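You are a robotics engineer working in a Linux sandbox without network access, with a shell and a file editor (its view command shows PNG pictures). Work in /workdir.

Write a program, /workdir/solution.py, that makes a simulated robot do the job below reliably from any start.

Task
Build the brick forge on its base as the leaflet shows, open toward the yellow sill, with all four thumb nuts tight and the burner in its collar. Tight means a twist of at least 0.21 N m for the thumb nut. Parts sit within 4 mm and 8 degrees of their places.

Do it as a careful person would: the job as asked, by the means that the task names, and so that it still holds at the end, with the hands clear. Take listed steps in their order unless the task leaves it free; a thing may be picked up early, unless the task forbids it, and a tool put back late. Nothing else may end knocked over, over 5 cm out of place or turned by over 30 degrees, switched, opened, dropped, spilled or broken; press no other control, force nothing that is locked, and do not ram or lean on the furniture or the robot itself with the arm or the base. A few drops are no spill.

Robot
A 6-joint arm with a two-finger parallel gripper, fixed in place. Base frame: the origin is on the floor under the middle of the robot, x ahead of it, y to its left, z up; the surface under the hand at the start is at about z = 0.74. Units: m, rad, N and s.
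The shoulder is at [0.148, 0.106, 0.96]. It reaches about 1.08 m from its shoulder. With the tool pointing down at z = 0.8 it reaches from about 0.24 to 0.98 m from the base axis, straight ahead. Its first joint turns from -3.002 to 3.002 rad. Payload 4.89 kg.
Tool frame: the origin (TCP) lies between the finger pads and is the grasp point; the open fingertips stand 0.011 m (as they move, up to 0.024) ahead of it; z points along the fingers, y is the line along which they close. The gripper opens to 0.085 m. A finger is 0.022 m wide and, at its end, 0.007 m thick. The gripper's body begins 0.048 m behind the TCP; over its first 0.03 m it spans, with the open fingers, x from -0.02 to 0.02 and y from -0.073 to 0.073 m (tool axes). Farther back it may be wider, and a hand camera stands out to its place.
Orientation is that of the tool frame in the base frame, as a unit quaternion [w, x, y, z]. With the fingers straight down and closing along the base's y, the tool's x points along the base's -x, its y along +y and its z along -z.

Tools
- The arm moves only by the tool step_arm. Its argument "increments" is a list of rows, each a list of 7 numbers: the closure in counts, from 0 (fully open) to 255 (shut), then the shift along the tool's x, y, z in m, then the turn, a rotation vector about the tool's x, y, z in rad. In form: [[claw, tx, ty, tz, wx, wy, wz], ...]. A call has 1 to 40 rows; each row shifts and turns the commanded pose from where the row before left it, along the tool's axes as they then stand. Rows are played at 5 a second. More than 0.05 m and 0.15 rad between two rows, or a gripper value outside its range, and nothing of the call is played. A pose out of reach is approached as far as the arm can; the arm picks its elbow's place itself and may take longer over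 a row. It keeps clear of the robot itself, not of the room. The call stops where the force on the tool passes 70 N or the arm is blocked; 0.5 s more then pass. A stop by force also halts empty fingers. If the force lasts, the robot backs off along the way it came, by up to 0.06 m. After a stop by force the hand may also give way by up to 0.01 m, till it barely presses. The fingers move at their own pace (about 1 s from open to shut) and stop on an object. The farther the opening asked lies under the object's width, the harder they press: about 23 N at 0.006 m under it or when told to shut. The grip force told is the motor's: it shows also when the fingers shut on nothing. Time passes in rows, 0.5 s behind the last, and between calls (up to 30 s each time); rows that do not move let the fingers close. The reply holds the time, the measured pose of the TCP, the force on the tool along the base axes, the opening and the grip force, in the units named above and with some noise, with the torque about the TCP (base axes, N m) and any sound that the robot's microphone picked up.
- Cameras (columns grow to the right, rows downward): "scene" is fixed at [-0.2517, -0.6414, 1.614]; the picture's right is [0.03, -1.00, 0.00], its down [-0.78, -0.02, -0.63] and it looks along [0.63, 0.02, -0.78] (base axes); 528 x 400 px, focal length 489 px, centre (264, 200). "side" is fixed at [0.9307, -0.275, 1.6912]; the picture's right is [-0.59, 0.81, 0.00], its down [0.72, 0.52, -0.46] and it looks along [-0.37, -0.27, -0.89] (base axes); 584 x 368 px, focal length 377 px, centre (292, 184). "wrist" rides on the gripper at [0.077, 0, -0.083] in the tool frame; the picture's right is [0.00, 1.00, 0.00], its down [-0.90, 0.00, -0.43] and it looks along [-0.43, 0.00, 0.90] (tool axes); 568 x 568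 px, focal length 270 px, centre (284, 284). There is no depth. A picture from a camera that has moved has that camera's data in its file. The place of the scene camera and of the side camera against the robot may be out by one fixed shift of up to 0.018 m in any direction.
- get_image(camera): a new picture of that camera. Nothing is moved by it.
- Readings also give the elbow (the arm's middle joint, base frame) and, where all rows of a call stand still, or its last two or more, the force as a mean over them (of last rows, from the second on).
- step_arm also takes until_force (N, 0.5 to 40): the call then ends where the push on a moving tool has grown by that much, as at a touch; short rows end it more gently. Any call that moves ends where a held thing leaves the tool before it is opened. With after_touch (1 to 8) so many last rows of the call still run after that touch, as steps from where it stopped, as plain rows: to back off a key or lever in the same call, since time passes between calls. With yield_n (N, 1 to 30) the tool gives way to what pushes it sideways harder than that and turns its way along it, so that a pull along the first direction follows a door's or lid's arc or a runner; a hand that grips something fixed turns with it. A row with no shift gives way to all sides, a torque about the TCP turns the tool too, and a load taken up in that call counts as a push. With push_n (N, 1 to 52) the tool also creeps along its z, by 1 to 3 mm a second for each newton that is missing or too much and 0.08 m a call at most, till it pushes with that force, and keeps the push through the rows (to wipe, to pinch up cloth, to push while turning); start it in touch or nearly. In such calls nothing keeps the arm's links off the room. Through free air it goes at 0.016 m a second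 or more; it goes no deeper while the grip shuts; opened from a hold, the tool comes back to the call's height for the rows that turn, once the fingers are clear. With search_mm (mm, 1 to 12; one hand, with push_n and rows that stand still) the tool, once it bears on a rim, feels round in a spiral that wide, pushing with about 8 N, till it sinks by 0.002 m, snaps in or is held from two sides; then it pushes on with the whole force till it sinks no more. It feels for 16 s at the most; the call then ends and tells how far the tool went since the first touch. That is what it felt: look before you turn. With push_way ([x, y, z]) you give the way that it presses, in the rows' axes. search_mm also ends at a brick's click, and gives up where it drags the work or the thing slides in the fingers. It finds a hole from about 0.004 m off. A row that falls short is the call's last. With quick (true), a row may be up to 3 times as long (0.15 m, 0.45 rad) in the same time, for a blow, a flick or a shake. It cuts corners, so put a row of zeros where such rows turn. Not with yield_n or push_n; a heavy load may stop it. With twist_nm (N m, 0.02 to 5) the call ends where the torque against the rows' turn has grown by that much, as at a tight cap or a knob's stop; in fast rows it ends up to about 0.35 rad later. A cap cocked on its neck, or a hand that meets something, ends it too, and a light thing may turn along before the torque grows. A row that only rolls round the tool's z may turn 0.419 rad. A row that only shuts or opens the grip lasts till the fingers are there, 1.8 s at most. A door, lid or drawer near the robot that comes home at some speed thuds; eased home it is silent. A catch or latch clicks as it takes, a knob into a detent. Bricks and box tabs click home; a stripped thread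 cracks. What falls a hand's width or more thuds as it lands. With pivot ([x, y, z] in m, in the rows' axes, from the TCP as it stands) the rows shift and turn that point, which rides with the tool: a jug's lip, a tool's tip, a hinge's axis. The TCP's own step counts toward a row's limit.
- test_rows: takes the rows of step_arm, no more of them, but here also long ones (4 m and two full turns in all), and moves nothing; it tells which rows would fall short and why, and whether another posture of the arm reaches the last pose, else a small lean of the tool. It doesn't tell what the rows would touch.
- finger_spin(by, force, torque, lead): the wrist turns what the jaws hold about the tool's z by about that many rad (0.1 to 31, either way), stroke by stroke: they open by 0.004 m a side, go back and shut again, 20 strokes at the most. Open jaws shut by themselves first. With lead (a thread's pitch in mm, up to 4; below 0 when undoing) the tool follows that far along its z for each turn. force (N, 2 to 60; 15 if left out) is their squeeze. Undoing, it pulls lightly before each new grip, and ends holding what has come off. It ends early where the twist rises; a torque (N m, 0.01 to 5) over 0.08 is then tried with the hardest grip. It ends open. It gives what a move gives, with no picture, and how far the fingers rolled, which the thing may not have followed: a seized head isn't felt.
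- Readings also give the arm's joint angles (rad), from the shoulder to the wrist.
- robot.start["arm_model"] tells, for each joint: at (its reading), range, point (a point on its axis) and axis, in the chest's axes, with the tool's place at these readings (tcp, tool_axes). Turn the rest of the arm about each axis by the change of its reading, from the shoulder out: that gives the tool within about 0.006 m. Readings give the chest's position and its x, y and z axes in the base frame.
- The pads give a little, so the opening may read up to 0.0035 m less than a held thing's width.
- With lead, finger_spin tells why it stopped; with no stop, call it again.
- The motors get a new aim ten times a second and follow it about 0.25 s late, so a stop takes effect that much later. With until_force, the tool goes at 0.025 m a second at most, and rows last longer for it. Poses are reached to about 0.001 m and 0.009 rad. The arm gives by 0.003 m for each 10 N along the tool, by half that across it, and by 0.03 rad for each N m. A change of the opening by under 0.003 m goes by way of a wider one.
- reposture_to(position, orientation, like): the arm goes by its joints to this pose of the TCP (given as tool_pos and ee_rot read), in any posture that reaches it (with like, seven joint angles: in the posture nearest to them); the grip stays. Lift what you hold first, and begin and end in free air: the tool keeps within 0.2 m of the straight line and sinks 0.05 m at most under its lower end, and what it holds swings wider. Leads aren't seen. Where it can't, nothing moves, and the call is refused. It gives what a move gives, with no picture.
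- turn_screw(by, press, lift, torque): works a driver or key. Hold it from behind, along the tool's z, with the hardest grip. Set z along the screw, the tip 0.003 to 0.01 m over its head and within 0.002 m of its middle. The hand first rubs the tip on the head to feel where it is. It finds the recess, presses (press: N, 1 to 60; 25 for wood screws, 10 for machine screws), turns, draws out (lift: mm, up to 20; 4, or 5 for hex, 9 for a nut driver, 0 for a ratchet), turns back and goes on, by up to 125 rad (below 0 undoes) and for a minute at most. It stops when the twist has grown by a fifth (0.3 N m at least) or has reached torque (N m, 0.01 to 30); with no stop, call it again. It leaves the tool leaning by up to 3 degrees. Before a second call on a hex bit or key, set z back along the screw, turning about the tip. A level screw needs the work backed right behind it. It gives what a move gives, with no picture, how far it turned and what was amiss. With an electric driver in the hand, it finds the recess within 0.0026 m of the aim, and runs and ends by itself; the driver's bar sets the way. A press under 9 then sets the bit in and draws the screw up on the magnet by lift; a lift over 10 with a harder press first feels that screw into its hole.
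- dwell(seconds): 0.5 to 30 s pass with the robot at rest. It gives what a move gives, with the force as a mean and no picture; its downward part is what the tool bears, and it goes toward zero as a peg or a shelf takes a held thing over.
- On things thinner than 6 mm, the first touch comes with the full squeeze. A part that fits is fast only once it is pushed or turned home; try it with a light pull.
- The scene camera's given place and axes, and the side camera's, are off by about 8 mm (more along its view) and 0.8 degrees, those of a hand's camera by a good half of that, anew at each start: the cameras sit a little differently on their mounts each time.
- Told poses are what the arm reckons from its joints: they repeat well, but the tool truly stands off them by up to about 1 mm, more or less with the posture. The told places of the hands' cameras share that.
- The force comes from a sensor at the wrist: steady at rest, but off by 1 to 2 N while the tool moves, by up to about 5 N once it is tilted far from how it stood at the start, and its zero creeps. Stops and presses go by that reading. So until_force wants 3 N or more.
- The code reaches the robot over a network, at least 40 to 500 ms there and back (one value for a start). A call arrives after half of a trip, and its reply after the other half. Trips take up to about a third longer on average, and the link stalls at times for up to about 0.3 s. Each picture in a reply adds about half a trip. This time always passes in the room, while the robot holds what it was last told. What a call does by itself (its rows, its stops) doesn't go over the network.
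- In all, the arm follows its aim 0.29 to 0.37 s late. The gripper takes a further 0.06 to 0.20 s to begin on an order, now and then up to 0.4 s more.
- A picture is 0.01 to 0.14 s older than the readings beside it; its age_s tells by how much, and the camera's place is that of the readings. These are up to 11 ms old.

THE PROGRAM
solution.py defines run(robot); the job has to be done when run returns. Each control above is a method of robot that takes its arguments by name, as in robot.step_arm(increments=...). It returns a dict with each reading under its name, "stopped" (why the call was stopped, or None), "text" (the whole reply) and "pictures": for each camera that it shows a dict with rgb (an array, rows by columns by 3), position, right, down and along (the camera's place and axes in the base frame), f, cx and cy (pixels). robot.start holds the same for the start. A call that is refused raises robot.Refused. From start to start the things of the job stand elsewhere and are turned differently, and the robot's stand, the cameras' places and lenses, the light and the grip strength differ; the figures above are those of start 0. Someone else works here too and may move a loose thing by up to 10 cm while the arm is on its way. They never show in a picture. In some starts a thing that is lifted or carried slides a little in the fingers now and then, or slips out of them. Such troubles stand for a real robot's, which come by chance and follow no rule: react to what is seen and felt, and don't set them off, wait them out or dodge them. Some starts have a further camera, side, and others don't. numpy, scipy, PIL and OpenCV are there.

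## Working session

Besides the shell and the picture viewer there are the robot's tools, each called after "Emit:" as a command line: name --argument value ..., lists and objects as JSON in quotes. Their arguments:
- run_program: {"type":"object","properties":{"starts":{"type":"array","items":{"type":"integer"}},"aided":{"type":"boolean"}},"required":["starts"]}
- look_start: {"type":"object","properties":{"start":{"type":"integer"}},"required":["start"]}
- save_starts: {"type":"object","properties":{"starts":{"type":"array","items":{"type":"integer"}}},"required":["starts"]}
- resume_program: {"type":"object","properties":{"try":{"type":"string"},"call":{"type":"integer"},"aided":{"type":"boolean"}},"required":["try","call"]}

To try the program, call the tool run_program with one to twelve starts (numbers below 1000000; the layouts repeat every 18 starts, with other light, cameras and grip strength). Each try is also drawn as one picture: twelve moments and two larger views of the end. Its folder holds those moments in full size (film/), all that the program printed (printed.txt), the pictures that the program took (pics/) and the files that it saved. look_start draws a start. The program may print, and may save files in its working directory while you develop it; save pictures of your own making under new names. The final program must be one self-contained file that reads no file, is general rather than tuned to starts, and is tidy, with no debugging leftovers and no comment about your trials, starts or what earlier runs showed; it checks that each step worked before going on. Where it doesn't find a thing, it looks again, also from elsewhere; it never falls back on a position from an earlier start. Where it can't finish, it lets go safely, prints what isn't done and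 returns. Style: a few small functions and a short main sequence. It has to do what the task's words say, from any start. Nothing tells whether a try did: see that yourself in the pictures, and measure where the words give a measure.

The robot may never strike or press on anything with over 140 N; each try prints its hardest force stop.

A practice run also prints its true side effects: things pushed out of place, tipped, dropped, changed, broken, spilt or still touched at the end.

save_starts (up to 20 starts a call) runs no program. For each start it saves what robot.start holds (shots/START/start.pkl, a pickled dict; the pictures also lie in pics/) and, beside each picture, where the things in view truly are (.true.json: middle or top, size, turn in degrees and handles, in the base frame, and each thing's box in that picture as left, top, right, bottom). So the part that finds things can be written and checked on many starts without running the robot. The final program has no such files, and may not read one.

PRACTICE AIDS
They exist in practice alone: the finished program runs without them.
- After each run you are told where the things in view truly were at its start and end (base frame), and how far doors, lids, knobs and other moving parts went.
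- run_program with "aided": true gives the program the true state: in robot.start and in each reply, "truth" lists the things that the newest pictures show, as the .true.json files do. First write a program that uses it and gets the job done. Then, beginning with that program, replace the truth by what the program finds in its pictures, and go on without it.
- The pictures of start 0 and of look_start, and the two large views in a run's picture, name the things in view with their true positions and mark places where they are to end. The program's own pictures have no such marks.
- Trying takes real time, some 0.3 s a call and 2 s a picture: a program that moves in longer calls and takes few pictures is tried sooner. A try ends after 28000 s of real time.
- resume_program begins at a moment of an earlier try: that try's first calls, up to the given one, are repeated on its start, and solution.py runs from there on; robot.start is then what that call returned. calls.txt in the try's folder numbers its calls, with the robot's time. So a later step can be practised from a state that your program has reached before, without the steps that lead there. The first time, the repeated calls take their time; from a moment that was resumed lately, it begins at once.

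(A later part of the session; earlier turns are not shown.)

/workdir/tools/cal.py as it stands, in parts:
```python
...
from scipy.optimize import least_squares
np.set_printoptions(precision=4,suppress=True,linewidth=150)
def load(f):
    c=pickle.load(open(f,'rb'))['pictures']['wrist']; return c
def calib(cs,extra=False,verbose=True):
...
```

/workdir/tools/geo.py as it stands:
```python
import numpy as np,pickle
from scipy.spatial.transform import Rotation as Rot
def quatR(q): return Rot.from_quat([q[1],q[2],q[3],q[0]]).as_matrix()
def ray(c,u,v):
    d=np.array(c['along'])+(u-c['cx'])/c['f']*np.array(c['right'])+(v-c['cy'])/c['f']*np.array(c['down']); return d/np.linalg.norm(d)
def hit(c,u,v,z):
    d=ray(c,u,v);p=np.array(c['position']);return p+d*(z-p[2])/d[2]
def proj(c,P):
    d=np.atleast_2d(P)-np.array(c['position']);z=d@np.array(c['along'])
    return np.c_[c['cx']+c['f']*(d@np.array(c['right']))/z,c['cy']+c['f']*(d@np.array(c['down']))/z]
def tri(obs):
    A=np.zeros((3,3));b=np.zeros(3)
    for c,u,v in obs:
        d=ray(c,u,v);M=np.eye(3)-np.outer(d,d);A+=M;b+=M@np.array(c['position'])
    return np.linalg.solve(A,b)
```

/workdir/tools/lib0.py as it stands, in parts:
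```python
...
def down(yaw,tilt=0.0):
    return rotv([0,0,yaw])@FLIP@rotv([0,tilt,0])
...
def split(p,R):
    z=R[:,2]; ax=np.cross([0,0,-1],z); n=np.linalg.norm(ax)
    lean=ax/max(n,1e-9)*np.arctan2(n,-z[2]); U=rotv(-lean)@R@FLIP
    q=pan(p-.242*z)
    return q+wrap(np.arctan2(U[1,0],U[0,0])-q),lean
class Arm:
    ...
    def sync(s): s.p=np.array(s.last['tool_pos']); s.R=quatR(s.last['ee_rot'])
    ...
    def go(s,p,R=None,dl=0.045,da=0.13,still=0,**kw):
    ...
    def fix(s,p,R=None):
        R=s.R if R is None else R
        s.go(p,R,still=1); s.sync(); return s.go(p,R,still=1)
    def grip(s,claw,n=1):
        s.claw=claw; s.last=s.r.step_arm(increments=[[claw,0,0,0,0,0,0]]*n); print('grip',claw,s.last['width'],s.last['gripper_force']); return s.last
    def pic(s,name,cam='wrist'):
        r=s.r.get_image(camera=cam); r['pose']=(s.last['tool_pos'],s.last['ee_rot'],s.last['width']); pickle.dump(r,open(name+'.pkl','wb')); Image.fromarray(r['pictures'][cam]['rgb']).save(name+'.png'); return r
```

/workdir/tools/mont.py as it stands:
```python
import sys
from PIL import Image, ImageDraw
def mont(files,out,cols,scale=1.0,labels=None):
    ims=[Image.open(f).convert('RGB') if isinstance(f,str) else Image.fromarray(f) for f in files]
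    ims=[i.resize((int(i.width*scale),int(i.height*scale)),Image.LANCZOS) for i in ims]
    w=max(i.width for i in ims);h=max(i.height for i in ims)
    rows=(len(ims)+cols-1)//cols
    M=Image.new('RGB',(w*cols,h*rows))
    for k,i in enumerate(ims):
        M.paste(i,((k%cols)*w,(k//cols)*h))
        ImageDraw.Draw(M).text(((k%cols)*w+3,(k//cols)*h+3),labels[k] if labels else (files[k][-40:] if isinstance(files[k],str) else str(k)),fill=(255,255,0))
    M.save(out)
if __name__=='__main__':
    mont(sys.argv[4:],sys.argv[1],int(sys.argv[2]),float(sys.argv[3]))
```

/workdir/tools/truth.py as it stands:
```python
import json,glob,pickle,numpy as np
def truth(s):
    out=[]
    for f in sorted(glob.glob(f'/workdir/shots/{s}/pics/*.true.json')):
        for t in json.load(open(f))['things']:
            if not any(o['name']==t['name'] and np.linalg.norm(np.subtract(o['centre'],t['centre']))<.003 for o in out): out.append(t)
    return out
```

View /workdir/v/a.png

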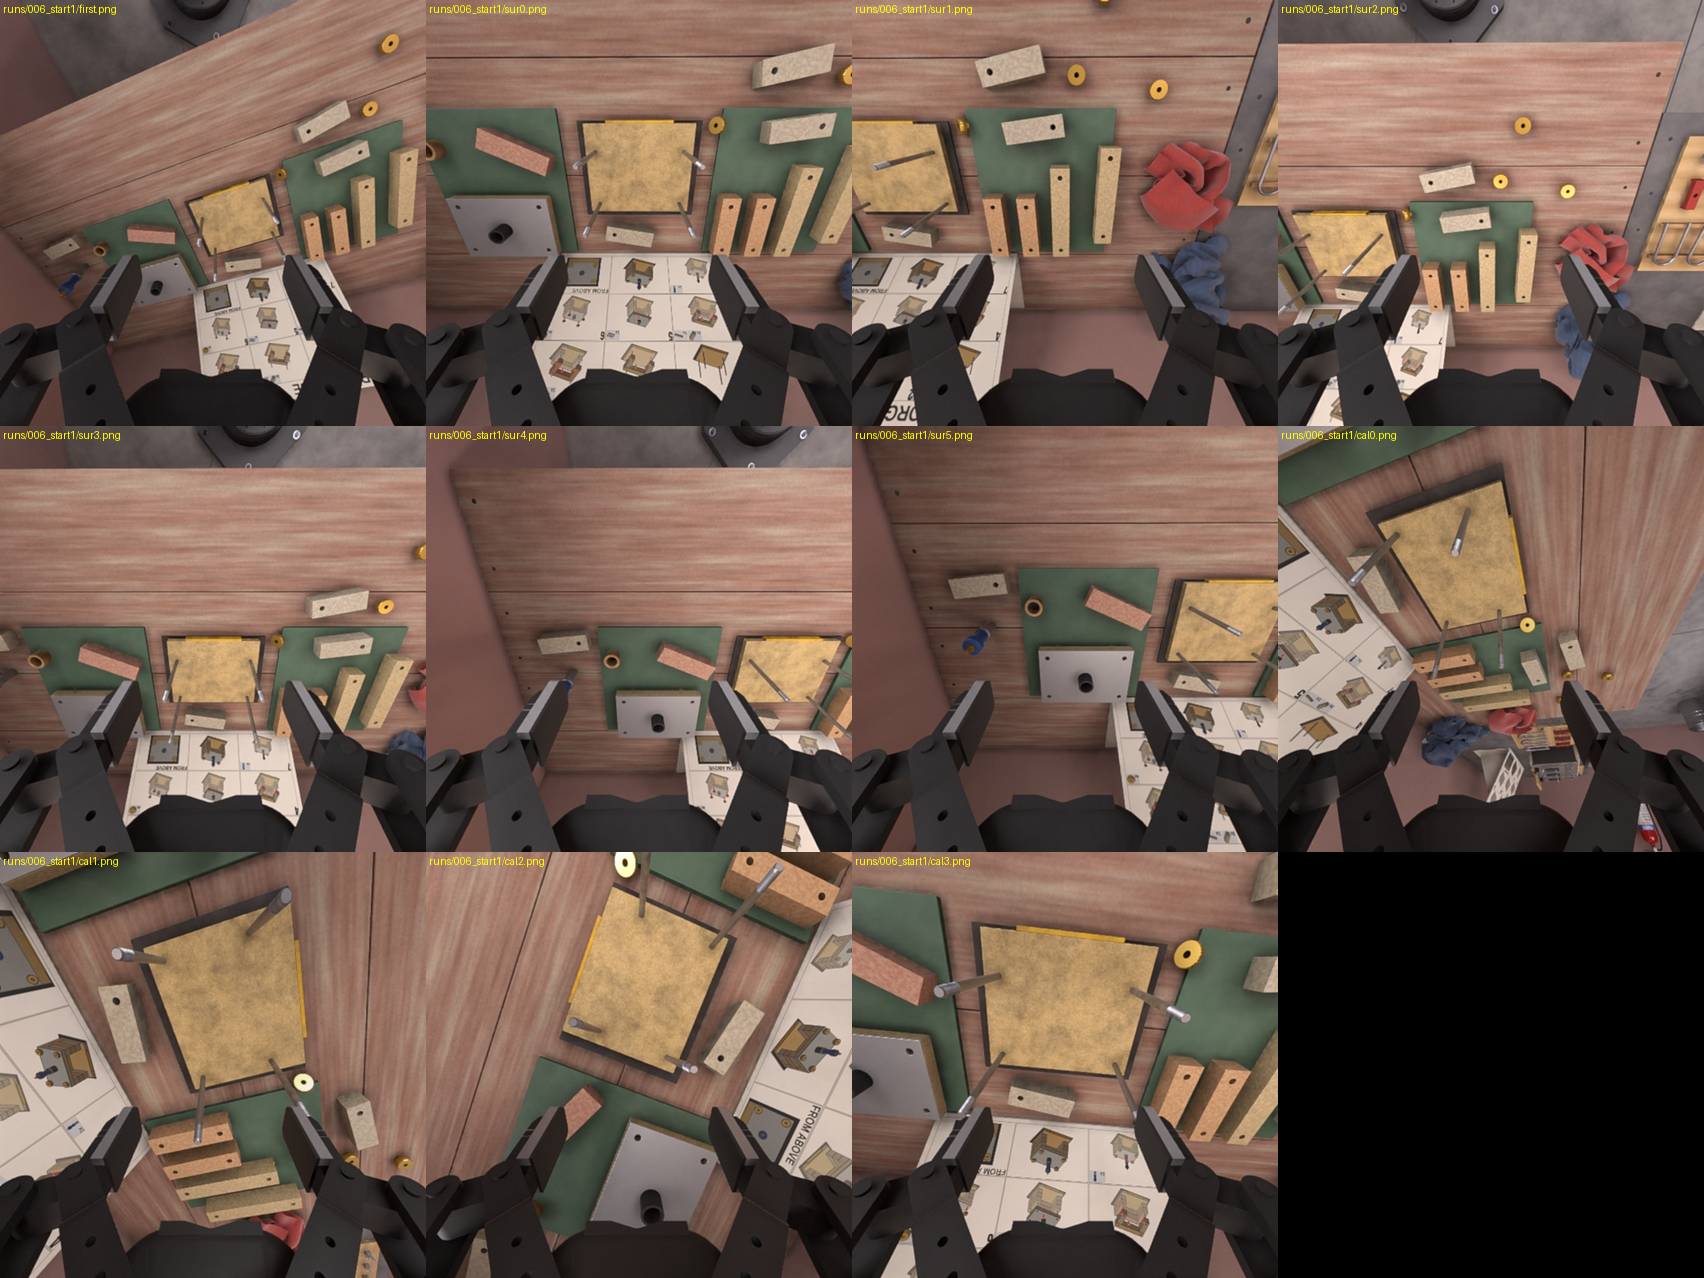

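```bash
cd /workdir; cat > tools/data.py <<'E'
import sys; sys.path.insert(0,'/workdir/tools')
from cal import *
from truth import truth
NAMES=['first']+['sur%d'%i for i in range(6)]+['cal%d'%i for i in range(4)]
def rundir(s): return f'/workdir/runs/{"006" if s<9 else "007"}_start{s}'
def raw(s): return [load(f'{rundir(s)}/{n}.pkl') for n in NAMES]
if __name__=='__main__':
    out={}
    for s in range(18):
        cs=raw(s); x,I,J,r=calib(cs,verbose=False); out[s]=x
        x2=calib([cs[i] for i in (0,1,7,8,9,10)],verbose=False)[0]
        print(s,x*1000,(x2-x)*1000,(abs(r)<1).sum(),round(r[abs(r)<1].std(),2))
    pickle.dump(out,open('/workdir/v/cal.pkl','wb'))
E
sed -i 's/precision=4/precision=1/' tools/cal.py; python3 tools/data.py; sed -i 's/precision=1/precision=4/' tools/cal.py
cat > tools/mosaic.py <<'E'
from data import *
from mont import mont
X=pickle.load(open('/workdir/v/cal.pkl','rb'))
def fixed(s):
    out=[]
    for c in raw(s):
        R=np.array([c['right'],c['down'],c['along']]).T; x=X[s]; R2=R@Rot.from_rotvec(x[3:]).as_matrix()
        out.append(dict(c,position=np.array(c['position'])+R@x[:3],right=R2[:,0],down=R2[:,1],along=R2[:,2],cx=283.5,cy=283.5))
    return out
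def mosaic(s,z=.74,res=.0025):
    b=truth(s)[0]; B=np.array([*b['centre'][:2],z]); h=-np.pi/4 if B[1]<-.3 else 0
    v=np.array([np.cos(h),np.sin(h),0]); u=np.array([v[1],-v[0],0])
    U,V=np.meshgrid(np.arange(-.7,.7,res),np.arange(.4,-.45,-res)); P=B+U[...,None]*u+V[...,None]*v
    best=np.full(U.shape,9.);im=np.zeros(U.shape+(3,),'uint8')
    for c in fixed(s)[1:7]:
        q=proj(c,P.reshape(-1,3)).reshape(*U.shape,2).astype('f4'); w=cv2.remap(c['rgb'],q[...,0],q[...,1],1)
        d=np.linalg.norm(P-c['position'],axis=2)+5*((q[...,1]>335)&((abs(q[...,0]-284)>85)|(q[...,1]>470)))+9*((q<0)|(q>567)).any(2)
        m=d<best; im[m]=w[m]; best[m]=d[m]
    return im
if __name__=='__main__':
    S=[int(a) for a in sys.argv[1:]]; mont([mosaic(s) for s in S],'/workdir/v/a.png',3,1,[str(s) for s in S])
E
python3 tools/mosaic.py 0 1 3 5 6 7 10 12 13 14 16 17
```

```text
0 [1.2 1.1 5.7 0.6 4.1 0.3] [-0.3  0.4 -0.1  1.   0.4  2. ] 2780 0.28
1 [ 1.  -2.9 -2.7  1.3 -3.3  1.1] [-0.   0.4 -0.2  1.  -0.1  0.7] 4678 0.24
2 [-0.5  2.4  1.6 -4.5 -0.3  2.3] [-0.1  0.1  0.1  0.3 -0.   1. ] 2218 0.27
3 [ -0.4  -1.3 -11.4  -5.5   5.1  -1.7] [ 0.3 -0.1  0.  -0.1 -0.6 -1.1] 2382 0.34
4 [-0.5  1.   3.6 -2.7  0.1 -1.5] [-0.1  0.1  0.1  0.3 -0.1  1.8] 3627 0.23
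5 [ 1.5  2.1  7.7  5.9 -1.1 14.5] [-0.1 -0.2  0.4 -0.1  0.2  0.5] 3371 0.24
6 [-5.4 -0.7 -1.4 -4.4 -3.7 -5.6] [-0.4  0.1  0.1  0.3  0.4  2.7] 2734 0.28
7 [-2.3  0.9 -0.3 -9.2 -3.7  3.2] [-0.2  0.1  0.   0.4  0.4  1.1] 2028 0.29
8 [ -0.8  -5.2 -11.4   7.3  -6.3   3.4] [-0.   0.1 -0.3 -0.  -0.1  0.8] 2269 0.32
9 [-4.3 -2.8  3.4  0.2  9.6 -8. ] [ 0.2 -0.3  0.5 -0.2 -0.6  0.2] 2108 0.31
10 [-1.2 -2.1  0.4  3.4  1.4  1.8] [ 0.3  0.6 -0.2  1.6 -0.1 -2.7] 4519 0.25
11 [ 2.   0.8 -5.6 -0.5 -1.3  2.6] [-0.4 -0.1 -0.4 -0.7  0.2  3.7] 3118 0.28
12 [ 1.2  1.6 -6.4 12.7  6.3  3.7] [ 0.4 -0.1  0.1  0.  -0.1 -4.4] 2110 0.35
13 [-0.4  0.5  2.6  8.7  1.5  4.3] [ 0.2 -0.1  0.2  0.  -0.2 -1.9] 2787 0.27
14 [  1.   -1.9 -12.    3.1  -0.2   0.1] [-0.3  0.1  0.1  0.5  0.7  1.1] 2582 0.29
15 [ 1.6 -1.4 -2.6  5.6 -3.3 -3.8] [ 0.1 -0.3  0.1 -0.8 -0.3 -0.2] 2137 0.3
16 [ 2.6  0.3 -7.4  9.1 -2.  -4.3] [ 0.1  0.1  0.2  0.5  0.1 -0.8] 4171 0.23
17 [ 8.   1.9  0.8 -3.7 -0.8  7.5] [ 0.6 -0.3  0.4 -0.1 -0.1 -6.5] 1410 0.36
```

View /workdir/v/a.png

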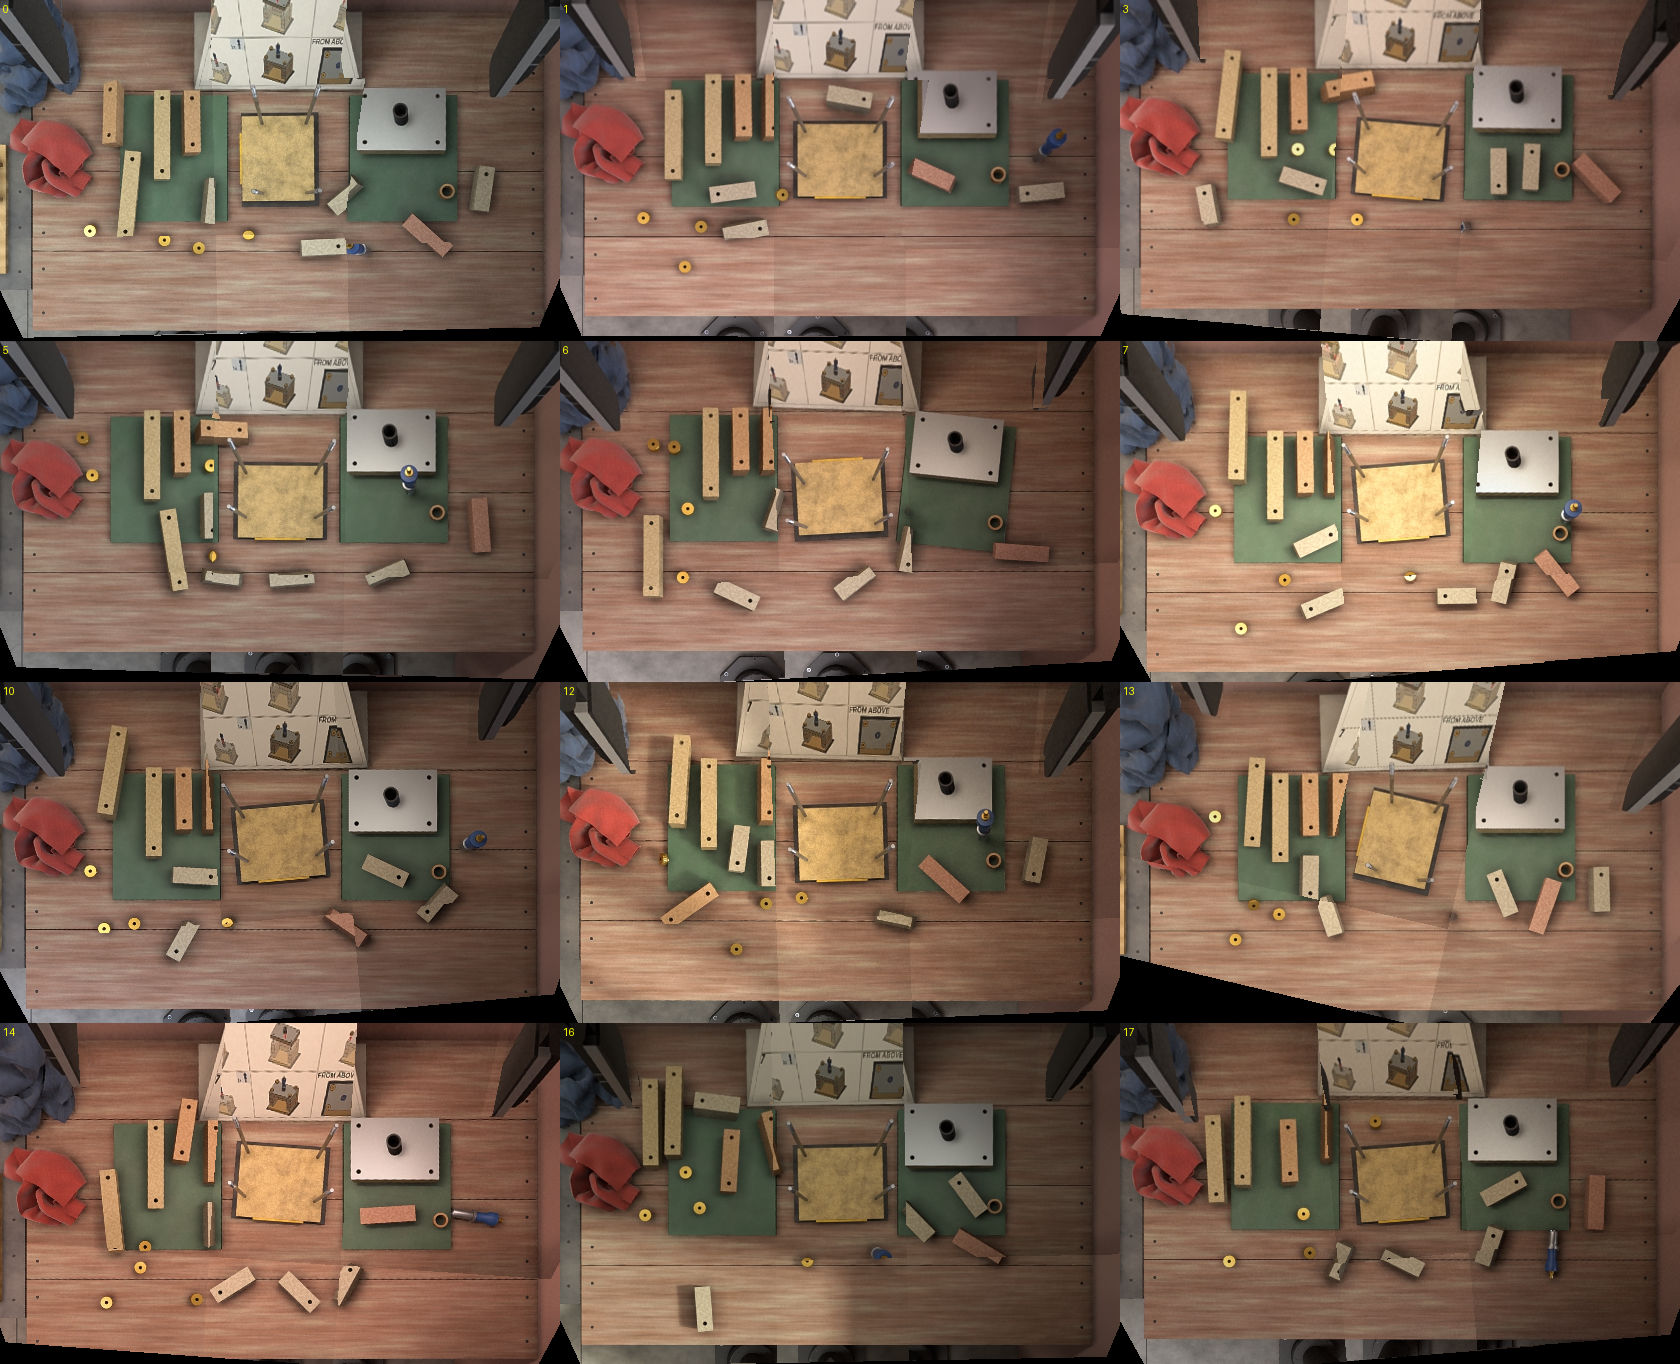

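```bash
cd /workdir; cat > tools/colors.py <<'E'
from mosaic import *
from collections import defaultdict
def feat(rgb):
    l=np.log(np.asarray(rgb,float)+4); return np.stack([l[...,0]-l[...,1],l[...,1]-l[...,2],l[...,1]],-1)
D=defaultdict(list)
for s in range(18):
    T=truth(s)
    for c in fixed(s)[1:7]:
        g=cv2.GaussianBlur(c['rgb'],(0,0),1.2); f=feat(g); top=f[:330].reshape(-1,3)
        m=(top[:,0]>.12)&(top[:,0]>top[:,1]); ref=np.median(top[m],0); D['ref'].append(ref)
        D['wood'].extend((top[m]-ref)[::500]); D['mat'].extend((top[top[:,0]<-.08]-ref)[::500])
        for t in T:
            a=np.radians(t['yaw']); ex=np.array([np.cos(a),np.sin(a),0])
            P=np.array([*t['centre'][:2],t['centre'][2]+t['size'][2]/2]); n=t['name']
            if n=='forge base':P[2]=.764
            if n=='forge roof':P=P+ex*.05-[0,0,.03]
            if n=='thumb nut':P=P+ex*.009
            if n=='gas burner':P[2]-=.035
            if t['tilt']>12: continue
            u,v=proj(c,P)[0]
            if 5<u<562 and 5<v<330: D[n].append(f[int(v+.5),int(u+.5)]-ref)
for k,v in D.items(): print(k.ljust(13),len(v),*[np.round(np.percentile(np.array(v)[:,i],[1,10,50,90,99]),2) for i in range(3)])
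E
python3 tools/colors.py
```

```text
ref           108 [0.19 0.23 0.28 0.32 0.39] [0.13 0.14 0.19 0.24 0.26] [4.13 4.34 4.7  4.94 5.06]
wood          25484 [-0.16 -0.06 -0.    0.04  0.53] [-0.12 -0.05  0.    0.03  0.07] [-1.01 -0.35  0.    0.24  0.48]
mat           3487 [-0.47 -0.44 -0.41 -0.38 -0.34] [-0.49  0.01  0.04  0.07  0.1 ] [-0.73 -0.38 -0.08  0.12  0.28]
forge base    71 [-0.17 -0.11 -0.08 -0.05 -0.03] [0.08 0.18 0.23 0.25 0.3 ] [0.05 0.28 0.42 0.71 0.78]
long brick    69 [-0.14 -0.12 -0.1  -0.09 -0.08] [0.1  0.11 0.13 0.16 0.19] [0.14 0.32 0.4  0.51 0.66]
short brick   244 [-0.2  -0.19 -0.16 -0.14 -0.12] [-0.03 -0.02 -0.    0.02  0.06] [0.17 0.29 0.42 0.64 0.83]
medium brick  72 [-0.07 -0.02  0.    0.02  0.04] [0.09 0.12 0.15 0.19 0.23] [0.11 0.2  0.33 0.42 0.57]
forge roof    33 [-0.27 -0.26 -0.22 -0.18 -0.17] [-0.17 -0.15 -0.14 -0.11 -0.09] [-0.16 -0.08  0.17  0.65  0.72]
thumb nut     206 [-0.3  -0.22 -0.05  0.01  0.05] [-0.1   0.28  0.55  0.61  0.65] [-0.08  0.09  0.47  0.78  0.93]
plain brick   52 [0.01 0.03 0.05 0.08 0.09] [-0.    0.01  0.02  0.04  0.07] [-0.08  0.    0.17  0.41  0.49]
gas burner    34 [-0.63 -0.51 -0.41 -0.11  0.02] [-0.59 -0.57 -0.49  0.1   0.63] [-0.6  -0.49 -0.21  0.11  0.24]
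```

```bash
cd /workdir; cat tools/lib0.py > solution.py; cat >> solution.py <<'E'
def run(robot):
    a=Arm(robot); a.verbose=False
    a.go([0.45,0.,1.0],down(0))
    a.go([0.42,0.06,0.85],down(0,-.6)); a.go([0.42,0.074,0.795],down(0,-.75),still=2); a.pic('nut0')
    a.go([0.45,0.074,0.79],down(0,-.3),still=2); a.pic('nut1')
    a.go([0.38,0.074,0.95],down(0,-.3))
    a.go([0.36,-0.326,0.95],down(0,-.9))
    a.go([0.39,-0.326,0.85],down(0,-1.0),still=2); a.pic('bur0')
    a.go([0.40,-0.326,0.91],down(0,-.6),still=2); a.pic('bur1')
    a.go([0.45,-0.326,0.98],down(0,-.6))
    a.go([0.66,-0.30,0.95],down(0,-.6))
    a.go([0.67,-0.30,0.83],down(0,-.8),still=2); a.pic('roof0')
    a.go([0.6,-0.40,0.86],down(0,-.3),still=2); a.pic('ring0')
    a.go([0.6,-0.30,1.0],down(0))
    a.grip(150,3)
    A=np.array([0.598,0.077,0.892]); R=down(np.arctan2(.85,-.53)-0.0)
    R=down(np.arctan2(-.85,.53)); A=np.array([0.702,-0.087,0.892])
    a.go([0.6,0.,1.05],R)
    a.fix(A+[0,0,0.06],R)
    for x,y in [(-x,0) for x in [.022,.03,.04,.05,.06,.066,.072]]+[(-.05,.02),(-.05,.026),(-.05,.032),(-.024,.04),(-.03,.04),(0,.0)]:
        p=A-R[:,0]*x-R[:,1]*y
        a.go(p+[0,0,-.02],R,still=1)
        r=a.go(p+[0,0,-.102],R,dl=.004,until_force=3.5)
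        print('probe',x,y,'behind',round(.892-r['tool_pos'][2],4),bool(r['stopped']))
        a.sync(); a.go(p+[0,0,-.02],R)
    a.go(p+[0,0,.0],R)
    for f in (4,10,20,30):
        r=a.go(p+R[:,1]*.06,R,dl=.003,until_force=f); print('push',f,np.array(r['tool_pos'])-p,r['wrist_force'],r['stopped']); a.sync(); a.go(p,R)
    a.go(p+[0,0,.1],R); print(a.pic('end')['truth'][0])
E
```

```text
(no output)
```

Emit:
run_program --starts '[8]' --aided true

```text
start 8: the program ran to its end; ended at 140 s after 73 calls; force stops 0; side effects: none; picture: runs/008_start8/film.png
truly, at the start (base frame, m): forge base middle [0.638, -0.005, 0.816], turned -90.0 degrees; long brick middle [0.723, 0.314, 0.765], turned 0.0 degrees; short brick middle [0.557, -0.501, 0.756], turned 16.0 degrees; short brick middle [0.498, -0.171, 0.762], turned 9.0 degrees; medium brick middle [0.753, 0.178, 0.765], turned 0.0 degrees; medium brick middle [0.753, 0.246, 0.765], turned 1.0 degrees; plain brick middle [0.789, -0.054, 0.756], turned -94.0 degrees; long brick middle [0.75, 0.385, 0.765], turned -8.0 degrees; short brick middle [0.474, 0.306, 0.756], turned -100.0 degrees; short brick middle [0.46, 0.14, 0.756], turned -170.0 degrees; forge roof middle [0.754, -0.29, 0.785], turned -90.0 degrees; gas burner middle [0.44, -0.326, 0.801], turned 149.0 degrees; thumb nut middle [0.461, 0.074, 0.748], turned 56.0 degrees; thumb nut middle [0.608, 0.2, 0.757], turned 151.0 degrees; thumb nut middle [0.496, 0.429, 0.748], turned 72.0 degrees; thumb nut middle [0.422, 0.202, 0.748], turned -103.0 degrees
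truly, at the end (base frame, m): forge base middle [0.663, -0.013, 0.816], turned -79.0 degrees; long brick middle [0.723, 0.314, 0.765], turned 0.0 degrees; short brick middle [0.557, -0.501, 0.756], turned 16.0 degrees; short brick middle [0.498, -0.171, 0.762], turned 9.0 degrees; medium brick middle [0.753, 0.178, 0.765], turned 0.0 degrees; medium brick middle [0.753, 0.246, 0.765], turned 1.0 degrees; plain brick middle [0.798, -0.053, 0.756], turned -87.0 degrees; long brick middle [0.75, 0.385, 0.765], turned -8.0 degrees; short brick middle [0.474, 0.306, 0.756], turned -100.0 degrees; short brick middle [0.46, 0.14, 0.756], turned -170.0 degrees; forge roof middle [0.754, -0.29, 0.785], turned -90.0 degrees; gas burner middle [0.44, -0.326, 0.801], turned 149.0 degrees; thumb nut middle [0.461, 0.074, 0.748], turned 56.0 degrees; thumb nut middle [0.608, 0.2, 0.757], turned 151.0 degrees; thumb nut middle [0.496, 0.429, 0.748], turned 72.0 degrees; thumb nut middle [0.422, 0.202, 0.748], turned -103.0 degrees
grip 150 0.0351 0.0
probe -0.022 0 behind 0.0998 True
probe -0.03 0 behind 0.083 True
probe -0.04 0 behind 0.0831 True
probe -0.05 0 behind 0.0829 True
probe -0.06 0 behind 0.1018 False
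probe -0.066 0 behind 0.1023 False
probe -0.072 0 behind 0.102 False
probe -0.05 0.02 behind 0.0829 True
probe -0.05 0.026 behind 0.0586 True
probe -0.05 0.032 behind 0.037 True
probe -0.024 0.04 behind 0.1017 False
probe -0.03 0.04 behind 0.1018 False
probe 0 0.0 behind 0.0479 True
push 4 [0.0105 0.0071 0.0002] [-1.9, -1.6, 1.1] stopped in row 7: the force on the tool changed by as much as was asked; the commanded pose now lies on the row's line, as far along as the tool got
push 10 [ 0.0114  0.0073 -0.0004] [0.4, 0.3, 0.5] stopped in row 8: the force on the tool changed by as much as was asked; the commanded pose now lies on the row's line, as far along as the tool got
push 20 [0.0484 0.0297 0.0013] [-11.3, -6.3, 3.7] None
push 30 [0.0539 0.0356 0.0009] [-4.9, 2.8, 3.9] None
{'name': 'forge base', 'centre': [0.663, -0.013, 0.816], 'size': [0.23, 0.19, 0.152], 'yaw': -79.0, 'tilt': 0, 'foot_top_z': [0.74, 0.892]}
```

```bash
cd /workdir
python3 - <<'E'
import sys; sys.path.insert(0,'tools')
from mont import mont
import numpy as np
from PIL import Image
ims=[np.clip(np.array(Image.open(f'runs/008_start8/{n}.png'))[::-1,::-1][168:]*1.4,0,255).astype('uint8') for n in 'nut0 nut1 bur0 bur1 roof0 ring0'.split()]
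mont(ims,'v/a.png',3,1.0)
E
```

```text
(no output)
```

View /workdir/v/a.png

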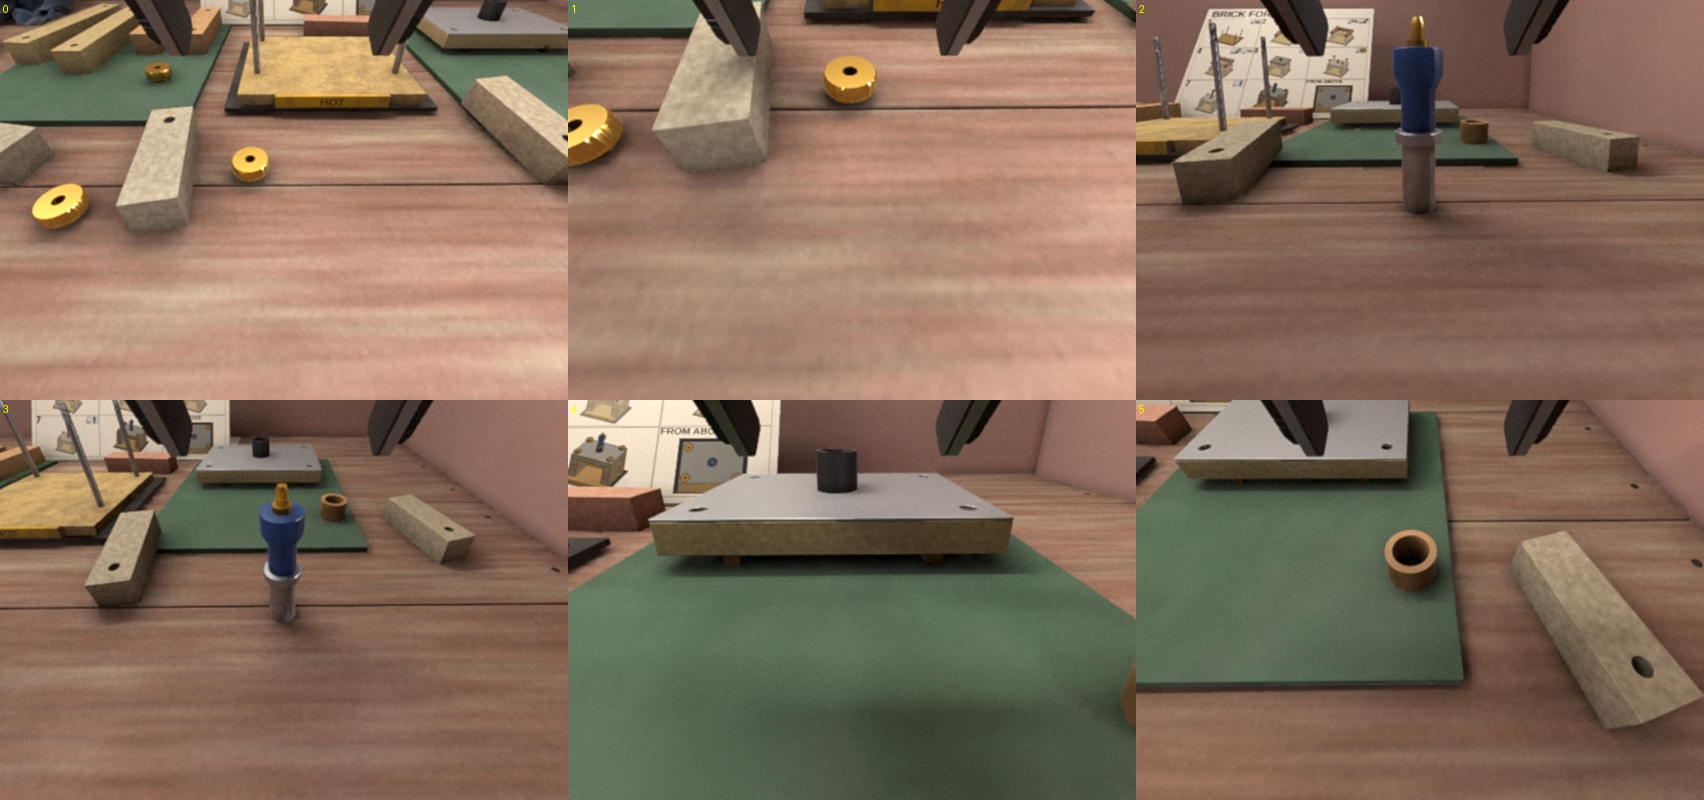

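```bash
cd /workdir; python3 - <<'E'
import sys; sys.path.insert(0,'tools')
from mosaic import *
def fx(f,s=8):
    c=load(f);R=np.array([c['right'],c['down'],c['along']]).T; x=X[s]; R2=R@Rot.from_rotvec(x[3:]).as_matrix()
    return dict(c,position=np.array(c['position'])+R@x[:3],right=R2[:,0],down=R2[:,1],along=R2[:,2],cx=283.5,cy=283.5)
def plane(c,o,e1,e2,r1,r2,res):
    U,V=np.meshgrid(np.arange(*r1,res),np.arange(r2[1],r2[0],-res)); P=np.array(o)+U[...,None]*np.array(e1)+V[...,None]*np.array(e2)
    q=proj(c,P.reshape(-1,3)).reshape(*U.shape,2).astype('f4'); w=np.clip(cv2.remap(c['rgb'],q[...,0],q[...,1],cv2.INTER_CUBIC)*1.5,0,255).astype('uint8')
    for t in np.arange(np.ceil(r1[0]*100),r1[1]*100):
        for s in np.arange(np.ceil(r2[0]*100),r2[1]*100): cv2.circle(w,(int((t/100-r1[0])/res),int((r2[1]-s/100)/res)),1,(0,255,0) if t and s else (255,0,0),-1)
    return w
d='runs/008_start8/'
ims=[plane(fx(d+'bur0.pkl'),[.44,-.326,.74],[0,-1,0],[0,0,1],(-.03,.03),(-.015,.135),.0002),
 plane(fx(d+'nut0.pkl'),[.461,.074,.74],[0,-1,0],[0,0,1],(-.03,.03),(-.05,.1),.0002),
 plane(fx(d+'roof0.pkl'),[.754,-.29,.781],[0,-1,0],[0,0,1],(-.03,.03),(-.05,.1),.0002),
 plane(fx('runs/003_start8/roof0.pkl'),[.754,-.29,.811],[0,-1,0],[1,0,0],(-.03,.03),(-.05,.1),.0002),
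 plane(fx(d+'ring0.pkl'),[.6,-.40,.773],[0,-1,0],[1,0,0],(-.03,.03),(-.05,.1),.0002)]
mont(ims,'v/a.png',5)
c=fx('runs/005_start8/cal10.pkl')
Image=__import__('PIL.Image').Image
cs=fixed(1); b=truth(1)[0]; h=np.radians(b['yaw']); e1=[np.cos(h),np.sin(h),0]; e2=[-np.sin(h),np.cos(h),0]
ims=[plane(cs[10],[*b['centre'][:2],z],e1,e2,(-.13,.13),(-.11,.11),.0004) for z in (.764,.748)]
c=fixed(12)[2]; 
mont(ims,'v/b.png',2)
E
```

```text
(no output)
```

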